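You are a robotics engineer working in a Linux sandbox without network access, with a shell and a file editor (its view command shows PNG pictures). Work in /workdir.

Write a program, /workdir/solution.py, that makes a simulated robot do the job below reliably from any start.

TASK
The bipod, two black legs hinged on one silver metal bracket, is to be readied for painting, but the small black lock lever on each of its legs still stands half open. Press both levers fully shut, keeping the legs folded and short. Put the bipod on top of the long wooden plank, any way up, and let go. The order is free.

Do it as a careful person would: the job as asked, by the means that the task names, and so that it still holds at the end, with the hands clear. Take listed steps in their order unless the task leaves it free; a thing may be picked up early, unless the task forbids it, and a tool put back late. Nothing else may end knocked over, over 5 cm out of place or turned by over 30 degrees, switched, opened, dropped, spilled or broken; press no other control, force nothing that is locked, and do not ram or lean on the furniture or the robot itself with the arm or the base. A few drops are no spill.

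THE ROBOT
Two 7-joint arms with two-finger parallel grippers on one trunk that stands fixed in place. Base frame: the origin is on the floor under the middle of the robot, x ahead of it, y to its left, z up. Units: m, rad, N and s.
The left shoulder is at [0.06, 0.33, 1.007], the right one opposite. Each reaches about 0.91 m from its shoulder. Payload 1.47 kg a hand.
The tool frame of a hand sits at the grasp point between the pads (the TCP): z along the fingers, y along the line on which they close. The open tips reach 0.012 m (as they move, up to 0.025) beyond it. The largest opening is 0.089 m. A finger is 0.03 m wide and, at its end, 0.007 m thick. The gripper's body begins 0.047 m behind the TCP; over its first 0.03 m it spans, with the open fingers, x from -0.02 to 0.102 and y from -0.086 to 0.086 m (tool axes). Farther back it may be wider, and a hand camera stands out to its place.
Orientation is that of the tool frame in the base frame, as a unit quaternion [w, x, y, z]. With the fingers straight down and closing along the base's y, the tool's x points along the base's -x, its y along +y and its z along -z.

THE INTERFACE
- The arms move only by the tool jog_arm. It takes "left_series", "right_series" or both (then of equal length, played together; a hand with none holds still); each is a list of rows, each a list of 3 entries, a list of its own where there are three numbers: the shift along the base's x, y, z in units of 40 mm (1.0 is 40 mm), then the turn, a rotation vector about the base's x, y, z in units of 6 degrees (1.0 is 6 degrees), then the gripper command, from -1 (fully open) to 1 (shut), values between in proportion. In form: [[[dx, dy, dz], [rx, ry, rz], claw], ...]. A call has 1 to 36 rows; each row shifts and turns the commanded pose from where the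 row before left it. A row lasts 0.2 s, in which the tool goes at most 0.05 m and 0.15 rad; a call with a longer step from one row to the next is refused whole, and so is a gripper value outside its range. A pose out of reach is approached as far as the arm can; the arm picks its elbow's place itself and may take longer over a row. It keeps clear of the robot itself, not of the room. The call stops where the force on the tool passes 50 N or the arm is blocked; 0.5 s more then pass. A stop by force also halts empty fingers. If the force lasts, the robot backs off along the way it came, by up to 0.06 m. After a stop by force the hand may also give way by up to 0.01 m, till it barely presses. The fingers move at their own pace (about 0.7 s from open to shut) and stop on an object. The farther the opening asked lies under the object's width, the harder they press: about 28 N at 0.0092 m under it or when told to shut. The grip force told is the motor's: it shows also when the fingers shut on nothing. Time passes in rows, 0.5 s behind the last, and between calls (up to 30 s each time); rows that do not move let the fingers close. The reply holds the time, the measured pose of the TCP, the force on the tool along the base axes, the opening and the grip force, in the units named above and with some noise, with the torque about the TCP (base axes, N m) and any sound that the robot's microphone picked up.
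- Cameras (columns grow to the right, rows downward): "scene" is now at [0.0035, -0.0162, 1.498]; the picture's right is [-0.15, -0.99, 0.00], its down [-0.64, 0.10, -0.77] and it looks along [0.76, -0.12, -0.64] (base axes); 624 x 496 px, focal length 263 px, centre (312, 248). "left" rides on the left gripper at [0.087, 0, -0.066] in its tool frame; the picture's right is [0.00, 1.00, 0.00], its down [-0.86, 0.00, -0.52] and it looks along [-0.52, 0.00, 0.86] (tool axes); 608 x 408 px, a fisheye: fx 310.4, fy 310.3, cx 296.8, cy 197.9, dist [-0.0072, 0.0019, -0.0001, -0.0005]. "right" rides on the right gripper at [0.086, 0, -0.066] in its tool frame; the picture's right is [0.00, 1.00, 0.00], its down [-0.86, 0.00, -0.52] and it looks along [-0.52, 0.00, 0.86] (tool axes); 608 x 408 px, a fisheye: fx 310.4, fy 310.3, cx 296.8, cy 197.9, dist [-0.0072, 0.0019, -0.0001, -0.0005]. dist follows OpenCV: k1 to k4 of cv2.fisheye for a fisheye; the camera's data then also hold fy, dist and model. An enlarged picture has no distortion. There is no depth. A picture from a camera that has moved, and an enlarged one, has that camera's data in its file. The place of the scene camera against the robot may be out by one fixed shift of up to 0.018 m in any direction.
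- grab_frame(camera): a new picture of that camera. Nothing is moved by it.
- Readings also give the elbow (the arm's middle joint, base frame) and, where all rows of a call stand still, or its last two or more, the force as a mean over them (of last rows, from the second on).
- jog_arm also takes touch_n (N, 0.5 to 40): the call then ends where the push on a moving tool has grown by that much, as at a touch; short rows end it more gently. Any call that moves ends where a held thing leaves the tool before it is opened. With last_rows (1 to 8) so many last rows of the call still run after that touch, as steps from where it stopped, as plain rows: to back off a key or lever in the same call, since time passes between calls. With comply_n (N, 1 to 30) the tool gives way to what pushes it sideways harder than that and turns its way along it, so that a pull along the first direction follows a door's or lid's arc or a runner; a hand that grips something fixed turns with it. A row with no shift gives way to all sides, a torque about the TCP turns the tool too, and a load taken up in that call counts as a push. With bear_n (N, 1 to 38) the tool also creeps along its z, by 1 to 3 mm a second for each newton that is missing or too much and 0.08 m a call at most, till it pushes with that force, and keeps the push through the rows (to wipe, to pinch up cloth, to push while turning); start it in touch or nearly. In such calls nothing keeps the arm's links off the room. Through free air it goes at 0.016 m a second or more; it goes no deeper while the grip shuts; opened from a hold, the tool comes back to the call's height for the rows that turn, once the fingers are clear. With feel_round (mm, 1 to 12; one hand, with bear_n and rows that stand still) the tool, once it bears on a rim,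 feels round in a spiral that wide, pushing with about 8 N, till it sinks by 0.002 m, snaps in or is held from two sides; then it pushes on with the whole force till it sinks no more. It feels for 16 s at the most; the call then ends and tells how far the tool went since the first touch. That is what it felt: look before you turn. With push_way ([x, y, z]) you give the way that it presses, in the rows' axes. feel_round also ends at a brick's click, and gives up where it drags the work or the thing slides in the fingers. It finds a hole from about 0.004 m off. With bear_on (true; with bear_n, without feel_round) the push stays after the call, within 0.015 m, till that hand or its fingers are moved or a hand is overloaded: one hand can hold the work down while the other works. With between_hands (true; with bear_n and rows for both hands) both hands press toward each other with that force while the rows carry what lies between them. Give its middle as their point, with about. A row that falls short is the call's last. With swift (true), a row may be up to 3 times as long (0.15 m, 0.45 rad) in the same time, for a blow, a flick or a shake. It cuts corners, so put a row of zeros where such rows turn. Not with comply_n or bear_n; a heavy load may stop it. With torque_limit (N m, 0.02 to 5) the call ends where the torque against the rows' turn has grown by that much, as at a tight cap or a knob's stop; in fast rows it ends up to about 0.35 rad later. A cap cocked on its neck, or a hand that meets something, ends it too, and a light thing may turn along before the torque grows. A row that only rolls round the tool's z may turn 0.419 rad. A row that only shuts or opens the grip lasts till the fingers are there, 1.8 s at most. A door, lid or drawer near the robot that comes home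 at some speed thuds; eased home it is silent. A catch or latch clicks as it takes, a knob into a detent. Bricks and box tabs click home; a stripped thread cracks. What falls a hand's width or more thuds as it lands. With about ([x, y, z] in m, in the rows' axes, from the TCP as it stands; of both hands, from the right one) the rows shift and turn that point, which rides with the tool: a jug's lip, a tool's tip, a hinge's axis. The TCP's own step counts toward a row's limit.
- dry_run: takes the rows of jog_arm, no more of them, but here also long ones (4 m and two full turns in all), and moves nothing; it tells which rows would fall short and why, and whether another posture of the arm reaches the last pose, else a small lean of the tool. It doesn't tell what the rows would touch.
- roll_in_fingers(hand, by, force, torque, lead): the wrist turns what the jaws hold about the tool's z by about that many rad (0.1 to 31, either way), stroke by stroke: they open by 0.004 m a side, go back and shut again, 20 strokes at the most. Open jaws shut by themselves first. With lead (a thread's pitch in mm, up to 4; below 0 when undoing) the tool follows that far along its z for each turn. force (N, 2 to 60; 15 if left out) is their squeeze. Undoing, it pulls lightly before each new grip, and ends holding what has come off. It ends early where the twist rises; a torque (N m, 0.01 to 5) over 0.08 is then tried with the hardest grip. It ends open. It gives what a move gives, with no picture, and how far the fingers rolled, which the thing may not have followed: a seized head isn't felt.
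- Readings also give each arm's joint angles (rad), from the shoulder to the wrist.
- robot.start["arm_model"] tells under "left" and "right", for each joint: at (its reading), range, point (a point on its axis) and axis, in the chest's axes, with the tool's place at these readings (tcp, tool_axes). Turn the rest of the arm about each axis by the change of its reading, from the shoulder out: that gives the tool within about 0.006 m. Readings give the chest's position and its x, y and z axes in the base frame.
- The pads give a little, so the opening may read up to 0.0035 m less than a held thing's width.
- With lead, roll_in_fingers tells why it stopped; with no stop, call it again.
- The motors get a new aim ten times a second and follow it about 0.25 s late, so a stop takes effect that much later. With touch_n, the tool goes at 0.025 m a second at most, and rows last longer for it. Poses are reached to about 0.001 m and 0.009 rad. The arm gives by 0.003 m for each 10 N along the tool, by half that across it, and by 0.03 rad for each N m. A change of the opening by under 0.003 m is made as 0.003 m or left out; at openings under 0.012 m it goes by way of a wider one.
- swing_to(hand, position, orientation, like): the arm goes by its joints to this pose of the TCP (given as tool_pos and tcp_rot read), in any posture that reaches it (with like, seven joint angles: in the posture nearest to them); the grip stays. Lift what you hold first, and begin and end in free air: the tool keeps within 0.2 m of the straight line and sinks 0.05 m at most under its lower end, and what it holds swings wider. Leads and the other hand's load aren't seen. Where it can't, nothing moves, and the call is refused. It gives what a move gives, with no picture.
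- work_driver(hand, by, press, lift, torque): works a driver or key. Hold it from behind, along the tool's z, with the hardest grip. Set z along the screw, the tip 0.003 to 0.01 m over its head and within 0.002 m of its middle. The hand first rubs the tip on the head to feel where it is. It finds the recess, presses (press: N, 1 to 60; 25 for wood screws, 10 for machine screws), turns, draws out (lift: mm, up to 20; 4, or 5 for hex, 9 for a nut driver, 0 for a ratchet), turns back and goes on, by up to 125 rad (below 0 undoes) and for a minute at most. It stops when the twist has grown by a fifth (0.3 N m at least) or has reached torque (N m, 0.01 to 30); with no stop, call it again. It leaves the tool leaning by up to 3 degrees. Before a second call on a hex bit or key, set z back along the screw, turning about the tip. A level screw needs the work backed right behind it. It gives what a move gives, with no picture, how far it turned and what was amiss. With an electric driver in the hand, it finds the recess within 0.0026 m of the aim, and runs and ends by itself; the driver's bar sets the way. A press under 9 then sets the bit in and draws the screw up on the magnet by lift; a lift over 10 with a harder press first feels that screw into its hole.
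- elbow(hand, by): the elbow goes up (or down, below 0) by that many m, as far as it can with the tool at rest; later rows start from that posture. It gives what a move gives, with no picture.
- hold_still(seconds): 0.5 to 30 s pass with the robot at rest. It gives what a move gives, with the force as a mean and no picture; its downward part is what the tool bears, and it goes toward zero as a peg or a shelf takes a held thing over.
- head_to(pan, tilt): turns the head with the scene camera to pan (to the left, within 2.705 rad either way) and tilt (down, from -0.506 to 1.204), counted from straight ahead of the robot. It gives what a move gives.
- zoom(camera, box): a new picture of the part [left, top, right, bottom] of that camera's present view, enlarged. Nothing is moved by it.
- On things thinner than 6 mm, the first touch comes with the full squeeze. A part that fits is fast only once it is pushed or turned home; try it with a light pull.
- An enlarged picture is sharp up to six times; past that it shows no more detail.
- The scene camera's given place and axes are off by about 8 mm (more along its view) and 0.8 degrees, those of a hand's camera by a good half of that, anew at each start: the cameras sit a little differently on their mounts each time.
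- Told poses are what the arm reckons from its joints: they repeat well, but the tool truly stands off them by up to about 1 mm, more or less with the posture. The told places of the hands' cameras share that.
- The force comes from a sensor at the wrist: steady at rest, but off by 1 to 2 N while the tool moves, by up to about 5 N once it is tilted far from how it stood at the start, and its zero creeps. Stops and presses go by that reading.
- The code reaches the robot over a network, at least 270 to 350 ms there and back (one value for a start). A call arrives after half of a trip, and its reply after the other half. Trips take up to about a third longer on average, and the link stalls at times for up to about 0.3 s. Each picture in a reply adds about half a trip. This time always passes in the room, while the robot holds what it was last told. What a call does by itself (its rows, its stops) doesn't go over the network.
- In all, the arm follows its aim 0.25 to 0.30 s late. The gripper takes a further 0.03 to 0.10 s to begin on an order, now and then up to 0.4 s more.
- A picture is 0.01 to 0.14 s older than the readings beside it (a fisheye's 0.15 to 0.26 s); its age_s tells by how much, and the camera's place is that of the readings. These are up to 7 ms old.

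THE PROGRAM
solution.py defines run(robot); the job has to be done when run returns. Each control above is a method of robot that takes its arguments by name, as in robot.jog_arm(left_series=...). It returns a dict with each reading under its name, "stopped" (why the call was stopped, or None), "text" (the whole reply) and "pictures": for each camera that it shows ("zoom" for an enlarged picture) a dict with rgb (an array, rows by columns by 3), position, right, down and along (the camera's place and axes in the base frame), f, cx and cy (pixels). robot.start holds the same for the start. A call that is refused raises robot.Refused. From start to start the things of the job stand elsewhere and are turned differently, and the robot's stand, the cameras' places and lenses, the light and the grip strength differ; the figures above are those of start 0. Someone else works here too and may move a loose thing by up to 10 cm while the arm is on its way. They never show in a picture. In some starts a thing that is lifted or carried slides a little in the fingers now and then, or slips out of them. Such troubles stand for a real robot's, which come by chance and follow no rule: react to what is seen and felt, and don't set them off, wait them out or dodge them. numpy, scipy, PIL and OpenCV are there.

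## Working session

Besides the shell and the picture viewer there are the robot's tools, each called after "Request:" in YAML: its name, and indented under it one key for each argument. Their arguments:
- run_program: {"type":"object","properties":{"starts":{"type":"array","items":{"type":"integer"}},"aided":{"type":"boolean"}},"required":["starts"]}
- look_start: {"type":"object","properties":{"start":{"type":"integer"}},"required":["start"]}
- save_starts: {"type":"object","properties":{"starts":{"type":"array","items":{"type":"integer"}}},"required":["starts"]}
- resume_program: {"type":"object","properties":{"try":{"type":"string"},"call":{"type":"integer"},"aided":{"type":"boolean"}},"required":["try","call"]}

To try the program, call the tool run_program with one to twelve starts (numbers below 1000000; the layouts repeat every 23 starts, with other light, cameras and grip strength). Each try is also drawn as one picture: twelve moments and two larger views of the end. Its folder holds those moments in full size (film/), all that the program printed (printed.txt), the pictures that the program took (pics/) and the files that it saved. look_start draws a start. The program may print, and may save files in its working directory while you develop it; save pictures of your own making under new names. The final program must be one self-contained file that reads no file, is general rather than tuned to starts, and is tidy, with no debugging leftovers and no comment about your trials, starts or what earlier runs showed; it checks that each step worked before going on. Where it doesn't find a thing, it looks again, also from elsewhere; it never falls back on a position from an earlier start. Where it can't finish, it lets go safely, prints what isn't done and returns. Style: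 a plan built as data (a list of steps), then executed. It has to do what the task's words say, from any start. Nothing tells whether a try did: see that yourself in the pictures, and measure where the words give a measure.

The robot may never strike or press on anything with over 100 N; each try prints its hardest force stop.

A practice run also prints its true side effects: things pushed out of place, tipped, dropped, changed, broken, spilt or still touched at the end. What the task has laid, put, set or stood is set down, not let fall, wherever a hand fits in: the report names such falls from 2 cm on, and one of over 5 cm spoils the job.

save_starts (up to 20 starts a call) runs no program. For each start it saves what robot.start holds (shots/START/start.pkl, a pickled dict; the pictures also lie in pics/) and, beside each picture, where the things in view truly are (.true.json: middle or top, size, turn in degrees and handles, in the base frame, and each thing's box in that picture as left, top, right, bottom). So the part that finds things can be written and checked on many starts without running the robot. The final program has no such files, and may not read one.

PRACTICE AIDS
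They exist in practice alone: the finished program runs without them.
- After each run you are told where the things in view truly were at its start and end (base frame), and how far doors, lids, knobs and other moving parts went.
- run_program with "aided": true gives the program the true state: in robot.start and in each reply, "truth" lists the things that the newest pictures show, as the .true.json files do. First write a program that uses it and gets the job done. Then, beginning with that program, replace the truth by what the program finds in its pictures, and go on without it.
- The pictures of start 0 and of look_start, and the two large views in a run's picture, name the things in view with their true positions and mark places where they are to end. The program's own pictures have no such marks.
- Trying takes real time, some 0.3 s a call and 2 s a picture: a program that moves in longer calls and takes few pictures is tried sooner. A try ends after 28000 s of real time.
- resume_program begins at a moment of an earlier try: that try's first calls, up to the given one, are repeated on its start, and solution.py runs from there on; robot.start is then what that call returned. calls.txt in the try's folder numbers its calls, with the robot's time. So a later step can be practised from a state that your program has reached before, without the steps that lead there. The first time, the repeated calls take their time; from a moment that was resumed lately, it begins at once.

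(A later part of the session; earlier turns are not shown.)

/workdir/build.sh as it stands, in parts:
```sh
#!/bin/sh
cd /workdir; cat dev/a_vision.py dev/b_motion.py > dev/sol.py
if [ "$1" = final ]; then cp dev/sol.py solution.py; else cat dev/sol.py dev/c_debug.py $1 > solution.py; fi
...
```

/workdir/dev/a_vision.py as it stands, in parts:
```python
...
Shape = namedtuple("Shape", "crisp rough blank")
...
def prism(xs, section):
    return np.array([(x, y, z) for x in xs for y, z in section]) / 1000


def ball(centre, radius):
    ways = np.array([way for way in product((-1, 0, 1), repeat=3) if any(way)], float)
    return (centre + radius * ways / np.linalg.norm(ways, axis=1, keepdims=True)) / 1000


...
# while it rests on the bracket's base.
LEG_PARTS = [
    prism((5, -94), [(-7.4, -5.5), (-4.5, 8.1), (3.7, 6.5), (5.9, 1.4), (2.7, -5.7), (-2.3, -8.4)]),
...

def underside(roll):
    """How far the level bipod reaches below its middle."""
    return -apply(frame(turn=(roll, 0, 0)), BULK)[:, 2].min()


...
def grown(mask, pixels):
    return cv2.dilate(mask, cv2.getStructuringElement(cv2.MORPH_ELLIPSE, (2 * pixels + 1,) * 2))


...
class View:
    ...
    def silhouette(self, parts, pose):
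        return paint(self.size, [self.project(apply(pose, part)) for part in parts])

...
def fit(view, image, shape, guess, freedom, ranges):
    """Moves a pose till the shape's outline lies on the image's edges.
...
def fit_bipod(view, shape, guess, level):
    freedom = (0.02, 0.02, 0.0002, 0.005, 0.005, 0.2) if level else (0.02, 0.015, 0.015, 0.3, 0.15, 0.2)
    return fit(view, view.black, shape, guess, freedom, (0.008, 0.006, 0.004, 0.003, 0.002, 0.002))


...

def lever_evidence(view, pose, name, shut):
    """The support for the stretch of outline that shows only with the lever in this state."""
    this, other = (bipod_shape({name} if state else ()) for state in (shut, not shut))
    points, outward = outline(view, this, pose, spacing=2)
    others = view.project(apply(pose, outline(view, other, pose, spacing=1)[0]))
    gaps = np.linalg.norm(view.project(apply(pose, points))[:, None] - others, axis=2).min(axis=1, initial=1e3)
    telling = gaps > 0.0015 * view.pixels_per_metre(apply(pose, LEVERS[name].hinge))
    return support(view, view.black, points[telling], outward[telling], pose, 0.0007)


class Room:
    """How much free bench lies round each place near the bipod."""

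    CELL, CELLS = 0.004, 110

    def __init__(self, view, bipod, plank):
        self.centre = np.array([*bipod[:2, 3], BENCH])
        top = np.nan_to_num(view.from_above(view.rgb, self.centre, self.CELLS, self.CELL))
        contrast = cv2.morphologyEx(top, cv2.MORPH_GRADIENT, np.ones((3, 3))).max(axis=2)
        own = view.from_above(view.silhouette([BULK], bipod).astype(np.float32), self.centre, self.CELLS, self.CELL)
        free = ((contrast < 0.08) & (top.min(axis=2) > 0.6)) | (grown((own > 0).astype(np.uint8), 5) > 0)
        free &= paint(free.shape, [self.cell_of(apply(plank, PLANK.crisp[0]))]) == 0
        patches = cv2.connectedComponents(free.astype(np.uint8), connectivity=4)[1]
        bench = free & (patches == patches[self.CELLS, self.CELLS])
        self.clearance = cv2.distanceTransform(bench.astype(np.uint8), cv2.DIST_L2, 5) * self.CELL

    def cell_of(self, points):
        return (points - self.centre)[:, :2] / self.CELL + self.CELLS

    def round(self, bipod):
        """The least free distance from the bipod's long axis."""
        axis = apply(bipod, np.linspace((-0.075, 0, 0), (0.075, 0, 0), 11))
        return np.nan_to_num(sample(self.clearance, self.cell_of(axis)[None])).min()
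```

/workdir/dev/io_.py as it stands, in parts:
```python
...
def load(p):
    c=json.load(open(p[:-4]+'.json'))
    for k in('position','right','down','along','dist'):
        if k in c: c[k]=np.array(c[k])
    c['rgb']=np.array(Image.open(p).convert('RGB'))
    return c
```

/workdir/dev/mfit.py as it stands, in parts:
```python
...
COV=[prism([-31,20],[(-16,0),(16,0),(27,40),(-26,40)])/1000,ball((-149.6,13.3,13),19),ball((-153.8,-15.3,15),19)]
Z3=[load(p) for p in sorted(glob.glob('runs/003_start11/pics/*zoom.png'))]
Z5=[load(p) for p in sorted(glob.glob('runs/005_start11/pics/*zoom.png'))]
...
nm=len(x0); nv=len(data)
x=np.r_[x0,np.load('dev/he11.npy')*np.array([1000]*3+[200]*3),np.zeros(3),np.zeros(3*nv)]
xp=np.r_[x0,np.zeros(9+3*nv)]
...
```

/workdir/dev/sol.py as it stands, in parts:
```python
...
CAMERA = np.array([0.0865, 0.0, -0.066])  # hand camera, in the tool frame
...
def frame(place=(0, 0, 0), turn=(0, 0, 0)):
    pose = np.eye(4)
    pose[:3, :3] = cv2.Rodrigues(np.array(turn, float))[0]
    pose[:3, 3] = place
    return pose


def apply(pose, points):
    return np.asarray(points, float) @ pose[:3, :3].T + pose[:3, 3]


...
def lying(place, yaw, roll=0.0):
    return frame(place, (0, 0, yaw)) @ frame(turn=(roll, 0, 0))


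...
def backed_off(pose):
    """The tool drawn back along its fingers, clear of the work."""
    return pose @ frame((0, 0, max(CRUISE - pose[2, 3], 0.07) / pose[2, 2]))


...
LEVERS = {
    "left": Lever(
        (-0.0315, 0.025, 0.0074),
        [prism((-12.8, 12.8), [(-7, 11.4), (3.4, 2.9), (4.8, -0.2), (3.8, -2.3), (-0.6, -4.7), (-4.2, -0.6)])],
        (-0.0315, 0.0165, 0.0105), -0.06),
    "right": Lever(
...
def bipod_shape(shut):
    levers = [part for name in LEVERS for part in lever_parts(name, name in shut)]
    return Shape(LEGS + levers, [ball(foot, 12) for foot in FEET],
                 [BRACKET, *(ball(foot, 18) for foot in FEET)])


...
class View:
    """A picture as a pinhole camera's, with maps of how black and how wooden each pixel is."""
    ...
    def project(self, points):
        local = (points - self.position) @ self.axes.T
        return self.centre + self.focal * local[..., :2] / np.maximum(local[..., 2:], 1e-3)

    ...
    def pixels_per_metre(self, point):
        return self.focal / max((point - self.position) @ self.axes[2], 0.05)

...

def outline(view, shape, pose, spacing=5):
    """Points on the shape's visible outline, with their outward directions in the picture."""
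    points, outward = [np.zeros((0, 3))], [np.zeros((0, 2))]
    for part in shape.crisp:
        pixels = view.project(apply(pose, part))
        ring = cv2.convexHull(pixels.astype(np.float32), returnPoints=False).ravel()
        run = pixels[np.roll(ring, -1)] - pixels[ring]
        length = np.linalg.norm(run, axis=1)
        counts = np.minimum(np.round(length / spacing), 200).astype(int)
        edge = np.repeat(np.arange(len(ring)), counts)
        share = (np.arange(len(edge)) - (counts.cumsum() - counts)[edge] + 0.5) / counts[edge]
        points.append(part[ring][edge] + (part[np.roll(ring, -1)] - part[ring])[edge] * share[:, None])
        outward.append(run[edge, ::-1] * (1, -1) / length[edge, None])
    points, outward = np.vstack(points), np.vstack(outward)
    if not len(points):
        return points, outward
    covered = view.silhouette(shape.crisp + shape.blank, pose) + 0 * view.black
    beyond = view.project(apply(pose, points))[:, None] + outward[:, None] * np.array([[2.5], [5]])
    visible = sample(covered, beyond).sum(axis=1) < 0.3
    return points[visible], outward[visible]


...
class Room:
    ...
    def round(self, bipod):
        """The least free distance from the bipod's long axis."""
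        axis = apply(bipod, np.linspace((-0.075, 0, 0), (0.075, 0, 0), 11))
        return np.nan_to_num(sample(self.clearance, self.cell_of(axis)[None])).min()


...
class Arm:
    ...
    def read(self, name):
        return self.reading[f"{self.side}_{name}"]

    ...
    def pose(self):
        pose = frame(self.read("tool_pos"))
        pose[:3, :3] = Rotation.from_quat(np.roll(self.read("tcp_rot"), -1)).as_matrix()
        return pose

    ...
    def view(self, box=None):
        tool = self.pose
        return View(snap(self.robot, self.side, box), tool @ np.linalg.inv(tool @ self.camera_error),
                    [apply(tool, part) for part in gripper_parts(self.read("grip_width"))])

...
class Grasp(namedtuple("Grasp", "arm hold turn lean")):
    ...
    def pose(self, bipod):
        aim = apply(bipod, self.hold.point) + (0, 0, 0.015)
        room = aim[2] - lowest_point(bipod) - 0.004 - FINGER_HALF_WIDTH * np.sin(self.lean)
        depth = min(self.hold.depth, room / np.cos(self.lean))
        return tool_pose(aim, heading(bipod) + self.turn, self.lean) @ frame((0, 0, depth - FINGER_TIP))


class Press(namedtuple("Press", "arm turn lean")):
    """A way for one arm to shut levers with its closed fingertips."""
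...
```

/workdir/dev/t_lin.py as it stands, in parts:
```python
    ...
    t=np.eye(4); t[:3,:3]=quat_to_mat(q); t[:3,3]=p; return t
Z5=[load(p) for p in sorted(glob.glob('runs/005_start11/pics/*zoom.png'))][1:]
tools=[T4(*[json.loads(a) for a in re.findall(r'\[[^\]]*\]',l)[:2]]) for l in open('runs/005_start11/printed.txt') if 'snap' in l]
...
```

View /workdir/pics/a.png

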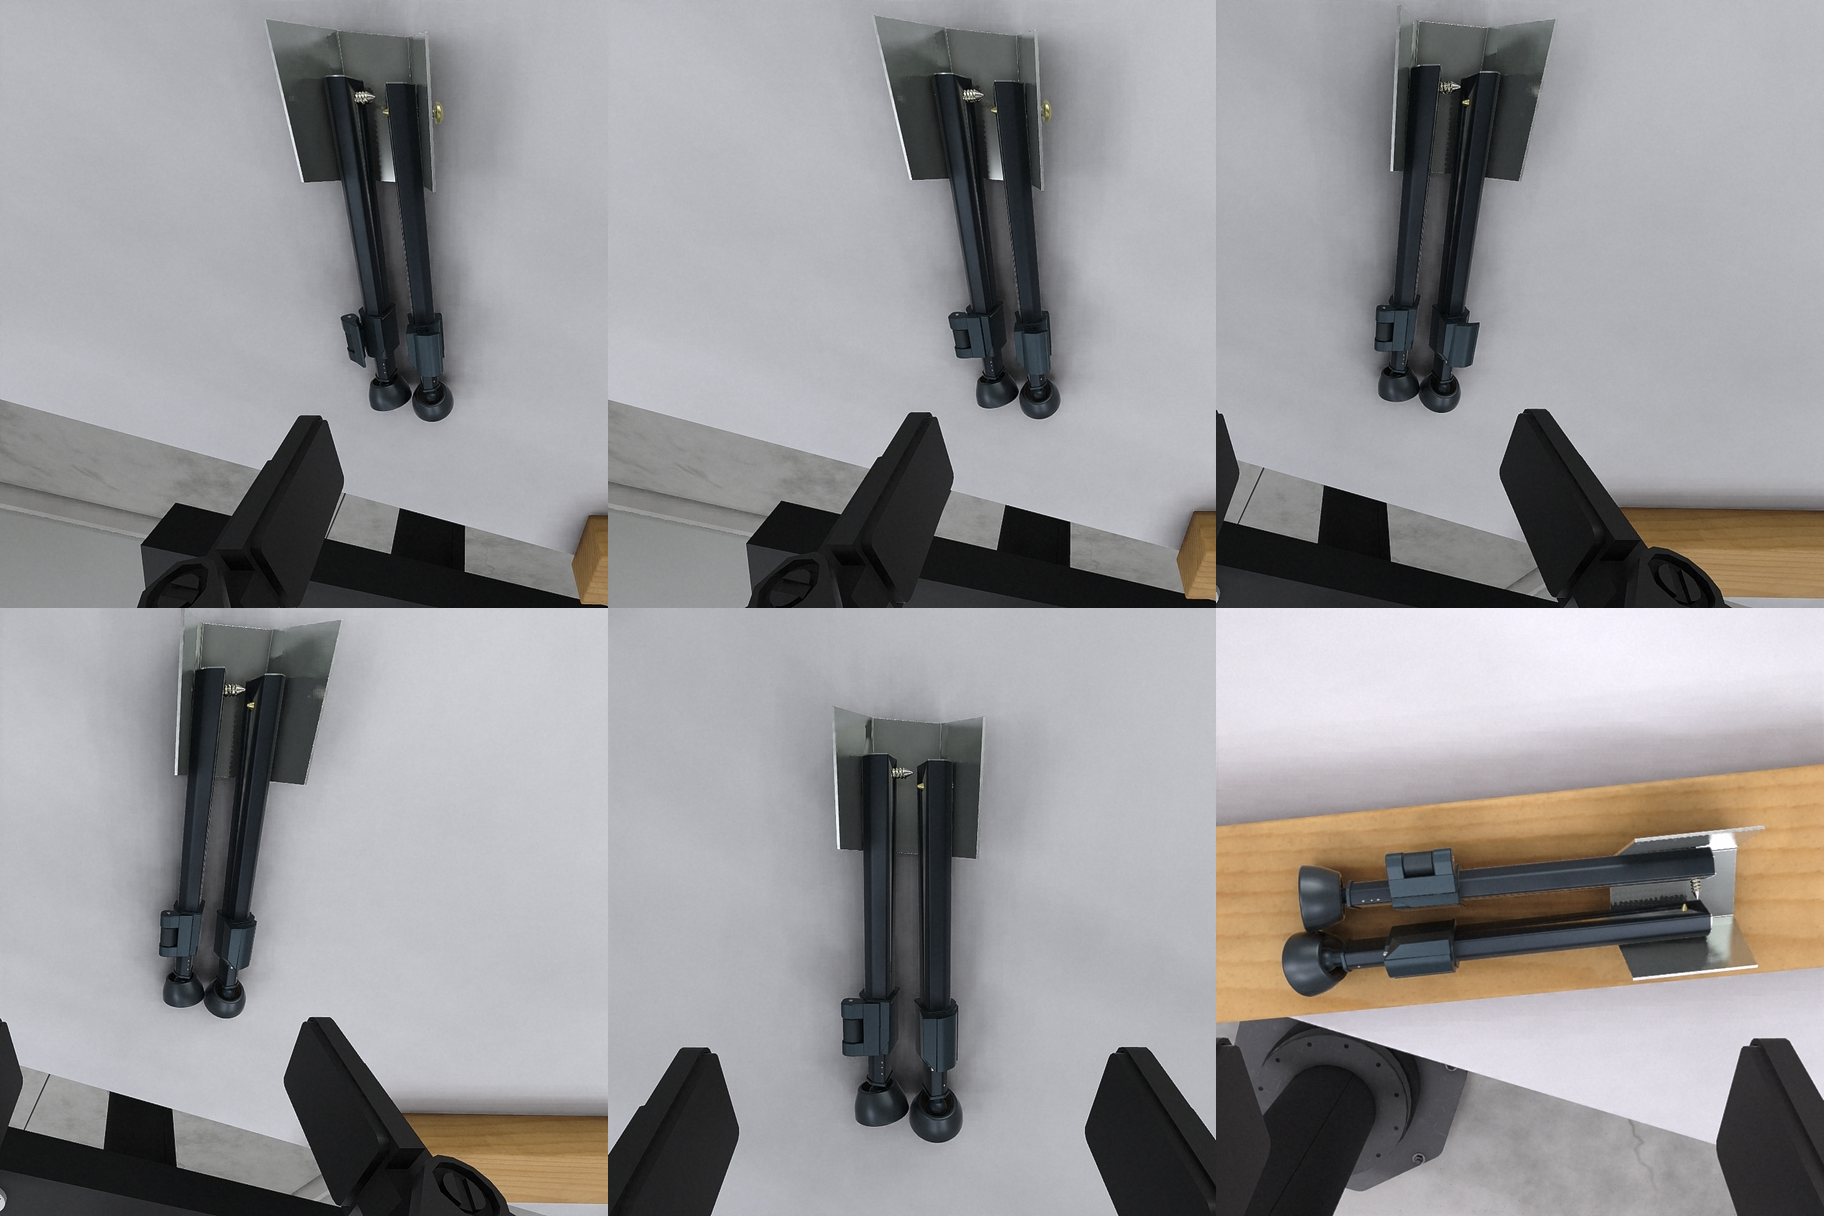

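```bash
cd /workdir && cat > dev/t_tell.py <<'E'
import sys; sys.path.insert(0,'/workdir/dev'); sys.path.insert(0,'/workdir')
from sol import *
B=lying((0.7,0.3,0.815),0)
def count(view,pose,name,shut):
    this, other = (bipod_shape({name} if state else ()) for state in (shut, not shut))
    points, outward = outline(view, this, pose, spacing=2)
    others = view.project(apply(pose, outline(view, other, pose, spacing=1)[0]))
    gaps = np.linalg.norm(view.project(apply(pose, points))[:, None] - others, axis=2).min(axis=1, initial=1e3)/view.pixels_per_metre(apply(pose, LEVERS[name].hinge))*1000
    t=gaps>1.5
    return '%2d(%.1f)'%(t.sum(),np.median(gaps[t]) if t.any() else 0)
for name in LEVERS:
  for turn,lean in ((0,0),(np.pi,0),(0,0.44),(np.pi,0.44)):
    out=[]
    for step in (-0.06,-0.04,-0.02,0,0.02,0.04,0.06):
        tool=frame((0,step,0))@backed_off(Press(None,turn,lean).pose(B,name)); R=tool[:3,:3]
        pic=dict(position=apply(tool,CAMERA),right=R@[0,1,0],down=R@[-0.856,0,-0.517],along=R@[-0.517,0,0.856],f=480,cx=304,cy=304,rgb=np.full((608,608,3),200,np.uint8))
        v=View(pic); out.append(count(v,B,name,True)+'/'+count(v,B,name,False))
    print(name,round(turn),lean,' | '.join(out))
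E
python3 dev/t_tell.py
```

```text
left 0 0  5(1.9)/11(2.5) |  5(1.7)/11(2.7) | 10(2.2)/ 6(2.2) |  9(3.7)/ 2(2.0) |  6(3.3)/ 0(0.0) |  3(3.0)/ 0(0.0) |  0(0.0)/ 0(0.0)
left 3 0  3(2.1)/ 9(2.9) |  3(2.0)/ 9(2.9) | 10(2.7)/ 7(2.4) |  6(2.4)/ 4(2.0) |  4(2.0)/ 2(1.8) |  1(1.6)/ 0(0.0) |  0(0.0)/ 0(0.0)
left 0 0.44  0(0.0)/ 0(0.0) |  0(0.0)/ 0(0.0) |  0(0.0)/ 0(0.0) |  0(0.0)/ 0(0.0) |  0(0.0)/ 0(0.0) |  0(0.0)/ 0(0.0) |  0(0.0)/ 0(0.0)
left 3 0.44  0(0.0)/ 0(0.0) |  0(0.0)/ 0(0.0) |  0(0.0)/ 0(0.0) |  0(0.0)/ 0(0.0) |  0(0.0)/ 0(0.0) |  0(0.0)/ 0(0.0) |  0(0.0)/ 0(0.0)
right 0 0  6(2.5)/ 3(5.2) |  6(2.0)/ 1(1.6) | 15(2.5)/ 5(2.6) | 10(3.7)/ 6(2.7) | 54(2.2)/32(2.1) | 43(3.4)/38(3.4) | 59(4.5)/45(4.5)
right 3 0  1(1.8)/ 0(0.0) |  0(0.0)/ 0(0.0) |  7(2.7)/ 6(2.5) | 10(2.8)/10(2.7) | 52(2.2)/36(2.1) | 43(3.4)/42(3.4) | 60(4.5)/48(4.5)
right 0 0.44  0(0.0)/ 0(0.0) |  0(0.0)/ 0(0.0) |  0(0.0)/ 0(0.0) |  0(0.0)/ 3(1.5) | 58(2.0)/34(1.7) | 55(3.0)/39(3.0) | 31(4.0)/40(4.0)
right 3 0.44  0(0.0)/ 0(0.0) |  0(0.0)/ 0(0.0) |  0(0.0)/ 0(0.0) |  2(1.7)/ 3(1.5) | 54(2.0)/35(1.7) | 56(3.0)/39(3.0) | 32(4.0)/40(4.0)
```

```bash
cd /workdir && python3 - <<'E'
s=open('dev/t_tell.py').read()
s=s.replace("(-0.06,-0.04,-0.02,0,0.02,0.04,0.06)","(-0.12,-0.1,-0.08,-0.06,-0.04,-0.02,0,0.02)").replace("for name in LEVERS:","for name in ['left']:").replace("gaps>1.5","gaps>1.0").replace("spacing=2)","spacing=5)")
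s=s.replace("v=View(pic);","pic['f']=1600; pic['cx'],pic['cy']=608-View(pic).project(apply(B,LEVERS[name].hinge)); v=View(pic);")
open('dev/t_tell2.py','w').write(s)
E
python3 dev/t_tell2.py; ls runs/003_start11/pics | grep zoom.png | tr '\n' ' '; python3 - <<'E'
import sys; sys.path.insert(0,'/workdir/dev')
from sol import *; from io_ import *
B=lying([0.734,0.314,0.8],np.radians(42))@frame((-0.073,0,0.015)); ims=[]
he=np.load('dev/he11.npy')
for p in sorted(glob.glob('runs/003_start11/pics/*zoom.png'))[1:]+sorted(glob.glob('runs/005_start11/pics/*zoom.png'))[4:10]:
    c=load(p); v=View(c); A=v.axes.T; v.position=v.position+A@he[:3]; v.axes=(A@Rotation.from_rotvec(he[3:6]).as_matrix()).T
    q=v.project(apply(B,(-0.033,0.012,0.01))); s=v.pixels_per_metre(B[:3,3])*0.03
    M=np.array([[150/s,0,150-q[0]*150/s],[0,150/s,150-q[1]*150/s]]); im=cv2.warpAffine(c['rgb'],M,(300,300),flags=cv2.INTER_CUBIC)
    im=(255*(im/255.)**0.7).astype(np.uint8)
    d=apply(np.linalg.inv(B),v.position)-(-0.033,0.02,0.01)
    cv2.putText(im,'x%.0f y%.0f'%tuple(np.degrees(np.arctan2(d[:2],d[2]))),(5,20),0,0.6,(255,0,0),2); ims.append(im)
while len(ims)%6: ims.append(ims[0]*0)
Image.fromarray(np.vstack([np.hstack(ims[i:i+6]) for i in range(0,len(ims),6)])).save('pics/a.png')
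E
```

```text
left 0 0 18(1.5)/101(5.6) | 17(1.5)/102(5.5) | 16(1.5)/98(5.6) | 13(1.5)/98(5.6) | 10(1.6)/28(2.5) |  7(1.8)/19(2.1) | 14(2.5)/ 7(2.0) | 12(1.9)/ 5(1.7)
left 3 0 11(1.6)/96(5.8) | 10(1.6)/96(5.8) | 10(1.6)/94(6.0) |  9(1.4)/93(5.9) |  8(1.5)/24(2.5) |  7(1.8)/18(1.6) | 13(2.3)/ 8(1.8) |  9(1.9)/ 5(1.5)
left 0 0.44  0(0.0)/76(7.1) |  1(1.0)/76(7.1) |  0(0.0)/77(7.1) |  0(0.0)/ 2(1.0) |  0(0.0)/ 1(1.0) |  0(0.0)/ 1(1.0) |  1(1.0)/ 0(0.0) |  0(0.0)/ 0(0.0)
left 3 0.44  0(0.0)/76(7.1) |  0(0.0)/76(7.1) |  0(0.0)/76(7.1) |  0(0.0)/ 1(1.0) |  0(0.0)/ 1(1.0) |  0(0.0)/ 0(0.0) |  0(0.0)/ 0(0.0) |  0(0.0)/ 0(0.0)
006_zoom.png 009_zoom.png 013_zoom.png 016_zoom.png 023_zoom.png 029_zoom.png 035_zoom.png 039_zoom.png 042_zoom.png 046_zoom.png 049_zoom.png 053_zoom.png 059_zoom.png 
```

View /workdir/pics/a.png

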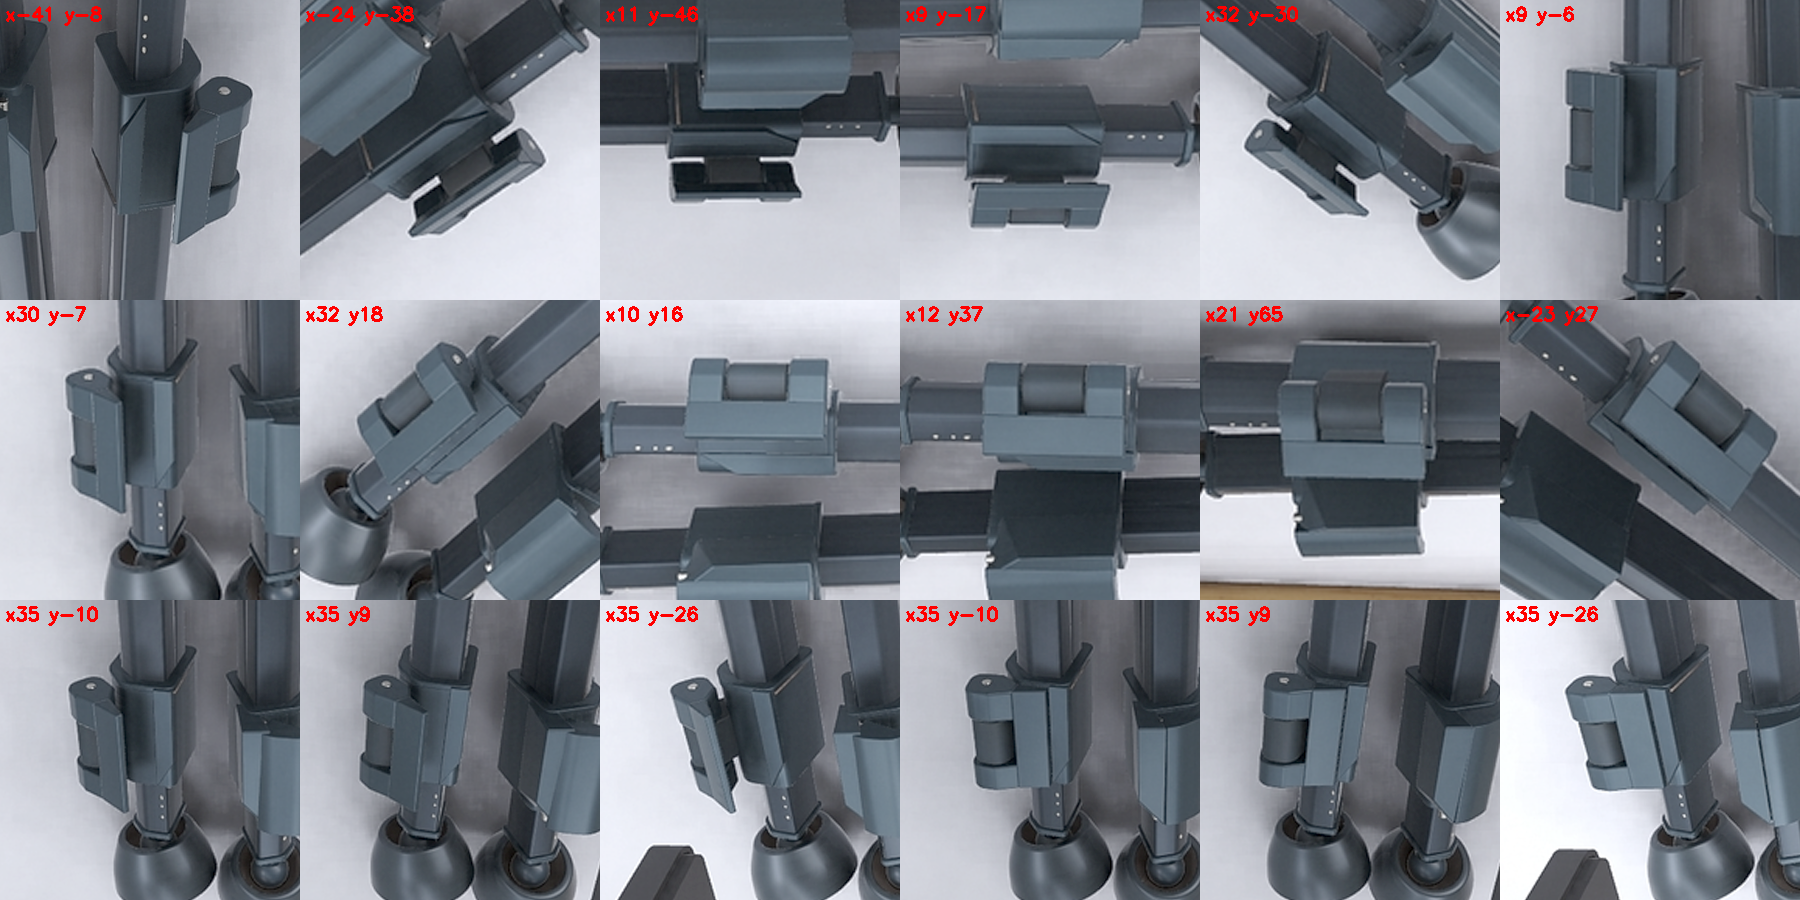

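```bash
cd /workdir && python3 - <<'E'
s=open('dev/a_vision.py').read()
def rep(a,b,n=1):
    global s
    assert s.count(a)==n,(s.count(a),a)
    s=s.replace(a,b)
a=s.index('LEG_PARTS = ['); b=s.index('def underside(')
s=s[:a]+'''TUBES = [
    prism((5, -94), [(-7.4, -5.5), (-4.5, 8.1), (3.7, 6.5), (5.9, 1.4), (2.7, -5.7), (-2.3, -8.4)]),
    prism((-94.5, -121.6), [(-10, -5.9), (-6.1, 11.4), (4.7, 9.9), (8.7, 3.4), (6.3, -6.5), (-2.8, -10.3)]),
    prism((-122, -140), [(-6.2, -4.3), (-3.7, 7), (2.9, 5.6), (4.8, 1.6), (2.1, -4.8)]),
]
BRACKET = prism((42, 92), [(-16, -15), (16, -15), (26.5, 25), (-26, 25)])

# lever: its parts, half open, about the hinge; press: the fingertip's place on the shut lever;
# view: the sideways step from which the lever's state shows best.
Leg = namedtuple("Leg", "parts foot hinge lever press view")
LEGS = {
    "left": Leg(
        parts=[*(apply(frame((0.0771, 0.012, 0.0002), (0, -0.021, -0.005)), part) for part in TUBES)],
        foot=(-76.6, 12.3, -2),
        hinge=(-0.0315, 0.0243, 0.0074),
        lever=[prism((-12.8, 12.8), [(-7, 11.4), (3.4, 2.9), (4.8, -0.2), (3.8, -2.3), (-0.6, -4.7), (-4.2, -0.6)])],
        press=(-0.0315, 0.0158, 0.0105),
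        view=-0.085),
    "right": Leg(
        parts=[*(apply(frame((0.0723, -0.0123, 0.0001), (0, 0.01, 0.017)), part * (1, -1, 1)) for part in TUBES),
               prism((-22, -45), [(-6.6, 8.5), (-6.6, 19.9), (-10.2, 18.4), (-10.3, 11)]),
               prism((-23.2, -47.7), [(-24.4, 1.1), (-22.8, 4.3), (-20.1, -5.5), (-22.8, -7.1)])],
        foot=(-80.8, -14.3, 0),
        hinge=(-0.0356, -0.0116, 0.0151),
        lever=[prism((-12.8, 12.8), [(1.2, 3.5), (-1.9, 5.7), (-7.1, 6), (-8, 2.7), (-1.9, -0.9), (0, 0)]),
               prism((-12.8, 12.8), [(-6.5, 6), (-8.8, 5.4), (-12.7, 3.9), (-13, 1.9), (-8, 2.6)])],
        press=(-0.0356, -0.0248, 0.0115),
        view=0.055),
}
BULK = np.vstack([BRACKET, *(part for leg in LEGS.values() for part in [*leg.parts, ball(leg.foot, 13)])])


def lever_parts(name, shut):
    hinge = frame(LEGS[name].hinge, (np.pi / 4 * shut, 0, 0))
    return [apply(hinge, part) for part in LEGS[name].lever]


def bipod_shape(shut):
    crisp = [part for name, leg in LEGS.items() for part in leg.parts + lever_parts(name, name in shut)]
    feet = [leg.foot for leg in LEGS.values()]
    return Shape(crisp, [ball(foot, 12) for foot in feet], [BRACKET, *(ball(foot, 18) for foot in feet)])


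def leg_shape(name):
    """One leg, whatever the state of the levers."""
    others = [part for other in LEGS if other != name for part in LEGS[other].parts]
    levers = [part for other, shut in product(LEGS, (False, True)) for part in lever_parts(other, shut)]
    return Shape(LEGS[name].parts, [], others + levers + bipod_shape(()).blank)


'''+s[b:]
a=s.index('def lever_evidence('); b=s.index('class Room:')
s=s[:a]+'''def fit_leg(view, bipod, name):
    """The bipod's pose as this one leg tells it: the legs have some play on their hinges."""
    return fit(view, view.black, leg_shape(name), bipod, (0.001, 0.002, 0.0002, 0.005, 0.005, 0.01),
               (0.002, 0.0015, 0.001, 0.001))


def lever_mismatch(view, pose, name):
    """The area (mm2) where a shut lever would hide the ground but it shows, or the other way round."""
    scale = view.pixels_per_metre(apply(pose, LEGS[name].hinge)) / 1000
    shape = bipod_shape(LEGS)
    lock = view.silhouette([LEGS[name].parts[1], *lever_parts(name, True)], pose)
    whole = view.silhouette(shape.crisp + shape.blank, pose)
    covered = grown(1 - lock, round(1.2 * scale)) == 0
    bared = view.silhouette(lever_parts(name, False), pose) > grown(whole, round(1.2 * scale))
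    return np.sum(covered & ~(view.black > 0.25) | bared & ~(view.black < 0.55)) / scale ** 2


'''+s[b:]
rep("(0.008, 0.006, 0.004, 0.003, 0.002, 0.002))","(0.008, 0.006, 0.004, 0.003, 0.0025, 0.0025))")
open('dev/a_vision.py','w').write(s)
E
cat > dev/t_lev.py <<'E'
import sys; sys.path.insert(0,'/workdir/dev'); sys.path.insert(0,'/workdir')
from a_vision import *; from io_ import *
np.set_printoptions(precision=1,suppress=True,linewidth=170)
B=lying([0.734,0.314,0.8],np.radians(42))@frame((-0.073,0,0.015))
he=np.load('dev/he11.npy')
Z3=sorted(glob.glob('runs/003_start11/pics/*zoom.png'))[1:]; Z5=sorted(glob.glob('runs/005_start11/pics/*zoom.png'))
def test(v,B,shut,tag):
    f=fit_bipod(v,bipod_shape(LEGS if shut else ()),B,True); out=[]
    for n in LEGS:
        g=fit_leg(v,f.pose,n); out.append('%s %.2f %s mis %5.1f'%(n,g.support,(apply(np.linalg.inv(B)@g.pose,LEGS[n].press)-LEGS[n].press)[:2]*1000,lever_mismatch(v,g.pose,n)))
    d=apply(np.linalg.inv(B),v.position)-(-0.033,0.0,0.01)
    print(tag,'shut' if shut else 'open','x%3.0f y%3.0f'%tuple(np.degrees(np.arctan2(d[:2],d[2]))),'%.1f px/mm'%(v.pixels_per_metre(B[:3,3])/1000),'%.2f'%f.support,*out,sep=' | ')
for p,shut in [(p,0) for p in Z3+Z5[3:7]]+[(p,1) for p in Z5[7:16]]:
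    v=View(load(p)); A=v.axes.T; v.position=v.position+A@he[:3]; v.axes=(A@Rotation.from_rotvec(he[3:6]).as_matrix()).T
    test(v,B,shut,p[7:8]+p[-12:-9])
for k,shut,B,e in (('026',0,lying((0.696,0.263,0.815),np.radians(25)),(4.9,3.9,-3.1)),('037',1,0,0),('041',0,0,0),('051',1,0,0),('055',1,0,0),('079',1,lying((0.581,-0.167,0.853),np.radians(-67)),(0.2,-4.8,-1.6))):
    if e: B0,e0=B,np.array(e)/1000
    v=View(load(f'runs/006_start0/pics/{k}_zoom.png')); r,d,a=v.axes; R=np.array([-0.856*d-0.517*a,r,-0.517*d+0.856*a]).T; v.position=v.position-R@e0
    test(v,B0,shut,k)
E
python3 dev/t_lev.py
```

```text
3009 | open | x-41 y  0 | 3.8 px/mm | 0.84 | left 0.46 [ 1.2 -0.4] mis   6.4 | right 0.99 [ 2.2 -0.8] mis  16.3
3013 | open | x-24 y-32 | 2.6 px/mm | 0.98 | left 0.95 [ 1.4 -0.3] mis  23.7 | right 0.90 [ 2.6 -0.7] mis   0.1
3016 | open | x 11 y-42 | 2.6 px/mm | 0.91 | left 0.97 [ 1.8 -0.4] mis  15.4 | right 0.87 [ 1.8 -0.7] mis   0.0
3023 | open | x  9 y-11 | 2.6 px/mm | 0.94 | left 0.96 [1.3 0. ] mis   2.7 | right 0.54 [ 0.8 -0.5] mis   0.0
3029 | open | x 32 y-24 | 2.6 px/mm | 0.98 | left 0.91 [ 0.4 -0. ] mis  24.4 | right 0.96 [ 1.5 -0.3] mis   0.0
3035 | open | x  9 y -0 | 2.6 px/mm | 0.78 | left 0.58 [ 0.3 -0. ] mis   1.8 | right 0.86 [ 1.1 -0.5] mis   2.9
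3039 | open | x 30 y -1 | 2.6 px/mm | 0.93 | left 0.71 [0.8 0.9] mis   9.1 | right 0.78 [ 1.9 -1. ] mis   6.2
3042 | open | x 32 y 24 | 2.6 px/mm | 0.98 | left 0.89 [1.2 0.3] mis   0.4 | right 0.94 [ 1.5 -0.3] mis  76.8
3046 | open | x 10 y 22 | 2.6 px/mm | 0.97 | left 0.91 [1.3 0.2] mis   0.1 | right 0.98 [ 1.9 -0.5] mis  80.4
3049 | open | x 12 y 42 | 2.6 px/mm | 0.92 | left 0.60 [-0.5 -0.5] mis   0.0 | right 0.97 [ 1.9 -0.5] mis  94.5
3053 | open | x 21 y 67 | 2.4 px/mm | 1.00 | left 0.96 [ 0.5 -1.1] mis   0.0 | right 0.95 [ 0.7 -0.6] mis  43.2
3059 | open | x-23 y 33 | 2.6 px/mm | 0.97 | left 0.75 [1.3 0.1] mis   0.0 | right 0.97 [ 2.1 -0.6] mis  90.3
5019 | open | x  6 y  5 | 2.4 px/mm | 0.97 | left 0.90 [1.  0.7] mis   0.0 | right 0.97 [ 1.6 -0.1] mis  21.1
5022 | open | x 35 y -1 | 3.2 px/mm | 0.94 | left 0.67 [-0.4  0.3] mis   2.1 | right 0.72 [ 0.2 -0.3] mis   9.5
5024 | open | x 35 y 17 | 3.2 px/mm | 0.98 | left 0.83 [-0.2  2.4] mis   0.2 | right 0.64 [0.6 1.6] mis  71.4
5026 | open | x 35 y-18 | 3.2 px/mm | 0.97 | left 0.80 [-0.7 -1.1] mis  29.6 | right 0.93 [-0.1 -1.5] mis   0.0
5039 | shut | x 35 y -1 | 3.2 px/mm | 0.95 | left 0.57 [0.4 1.1] mis   1.5 | right 0.73 [1.1 0.6] mis   0.0
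5042 | shut | x 35 y 17 | 3.2 px/mm | 0.99 | left 0.84 [0.6 3.1] mis   0.2 | right 0.64 [1.4 2.3] mis   0.2
5044 | shut | x 35 y-19 | 3.2 px/mm | 0.96 | left 0.78 [ 0.  -0.5] mis   7.9 | right 0.93 [ 0.5 -0.7] mis   0.0
5046 | shut | x  9 y -0 | 2.3 px/mm | 0.97 | left 0.83 [1.8 0.4] mis   0.0 | right 0.94 [ 2.  -0.3] mis   0.3
5049 | shut | x 10 y-32 | 2.3 px/mm | 0.97 | left 0.97 [1.7 0.1] mis   0.0 | right 0.77 [2.5 0.1] mis   0.2
5052 | shut | x  8 y -0 | 2.3 px/mm | 0.97 | left 0.94 [1.7 0.6] mis   0.0 | right 0.95 [1.8 0. ] mis   0.2
5055 | shut | x 11 y 32 | 2.3 px/mm | 0.97 | left 0.86 [2.2 0.9] mis   0.0 | right 0.97 [2.5 0.3] mis   0.4
5058 | shut | x 23 y-15 | 2.3 px/mm | 0.97 | left 0.97 [1.6 0.7] mis   0.4 | right 0.93 [2.1 0.3] mis   1.2
5060 | shut | x 23 y 15 | 2.3 px/mm | 1.00 | left 0.94 [1.6 1.2] mis   0.0 | right 0.94 [2.2 0.4] mis   0.0
026 | open | x 29 y-14 | 1.9 px/mm | 0.94 | left 0.95 [ 1.7 -0. ] mis   9.8 | right 0.95 [ 2.  -1.1] mis   3.9
037 | shut | x 30 y-13 | 1.9 px/mm | 0.95 | left 0.99 [2.2 0.1] mis   0.3 | right 0.95 [ 2.5 -0.9] mis   4.2
041 | open | x 29 y 13 | 1.8 px/mm | 0.96 | left 0.98 [2.6 0.9] mis   0.6 | right 1.00 [ 2.4 -0.6] mis  83.6
051 | shut | x 29 y 13 | 1.9 px/mm | 0.96 | left 0.97 [2.8 1.6] mis   0.6 | right 1.00 [2.7 0.2] mis   0.0
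055 | shut | x 25 y  2 | 2.2 px/mm | 0.92 | left 0.89 [2.7 1.3] mis   0.0 | right 0.96 [ 2.5 -0.3] mis   0.0
079 | shut | x 11 y 11 | 2.4 px/mm | 1.00 | left 0.91 [ 0.2 -1. ] mis   0.0 | right 0.98 [1.3 0. ] mis   0.0
```

```bash
cd /workdir && cat > dev/t_lev2.py <<'E'
import sys; sys.path.insert(0,'/workdir/dev'); sys.path.insert(0,'/workdir')
from a_vision import *; from io_ import *
B=lying([0.734,0.314,0.8],np.radians(42))@frame((-0.073,0,0.015))
he=np.load('dev/he11.npy'); ims=[]
def mask(view,pose,name):
    scale = view.pixels_per_metre(apply(pose, LEGS[name].hinge)) / 1000
    lock = view.silhouette([LEGS[name].parts[1], *lever_parts(name, True)], pose)
    covered = grown(1 - lock, round(1.2 * scale)) == 0
    return covered,covered & ~(view.black > 0.25)
for p,shut in (('005_start11/pics/044',1),('005_start11/pics/049',1),('005_start11/pics/026',0),('003_start11/pics/029',0),('003_start11/pics/016',0),('003_start11/pics/013',0)):
    c=load(f'runs/{p}_zoom.png'); v=View(c); A=v.axes.T; v.position=v.position+A@he[:3]; v.axes=(A@Rotation.from_rotvec(he[3:6]).as_matrix()).T
    f=fit_bipod(v,bipod_shape(LEGS if shut else ()),B,True); g=fit_leg(v,f.pose,'left'); cov,bad=mask(v,g.pose,'left')
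    im=c['rgb'].copy(); im2=im.copy(); im2[cov]=im2[cov]//2+[0,60,0]; im2[bad]=(255,0,0)
    q=v.project(apply(g.pose,(-0.033,0.018,0.01))); s=v.pixels_per_metre(B[:3,3])*0.024
    M=np.array([[150/s,0,150-q[0]*150/s],[0,150/s,150-q[1]*150/s]])
    ims.append(np.vstack([cv2.warpAffine(i,M,(300,300),flags=cv2.INTER_NEAREST) for i in(im,im2)]))
Image.fromarray(np.hstack(ims)).save('pics/a.png')
E
python3 dev/t_lev2.py
```

```text
(no output)
```

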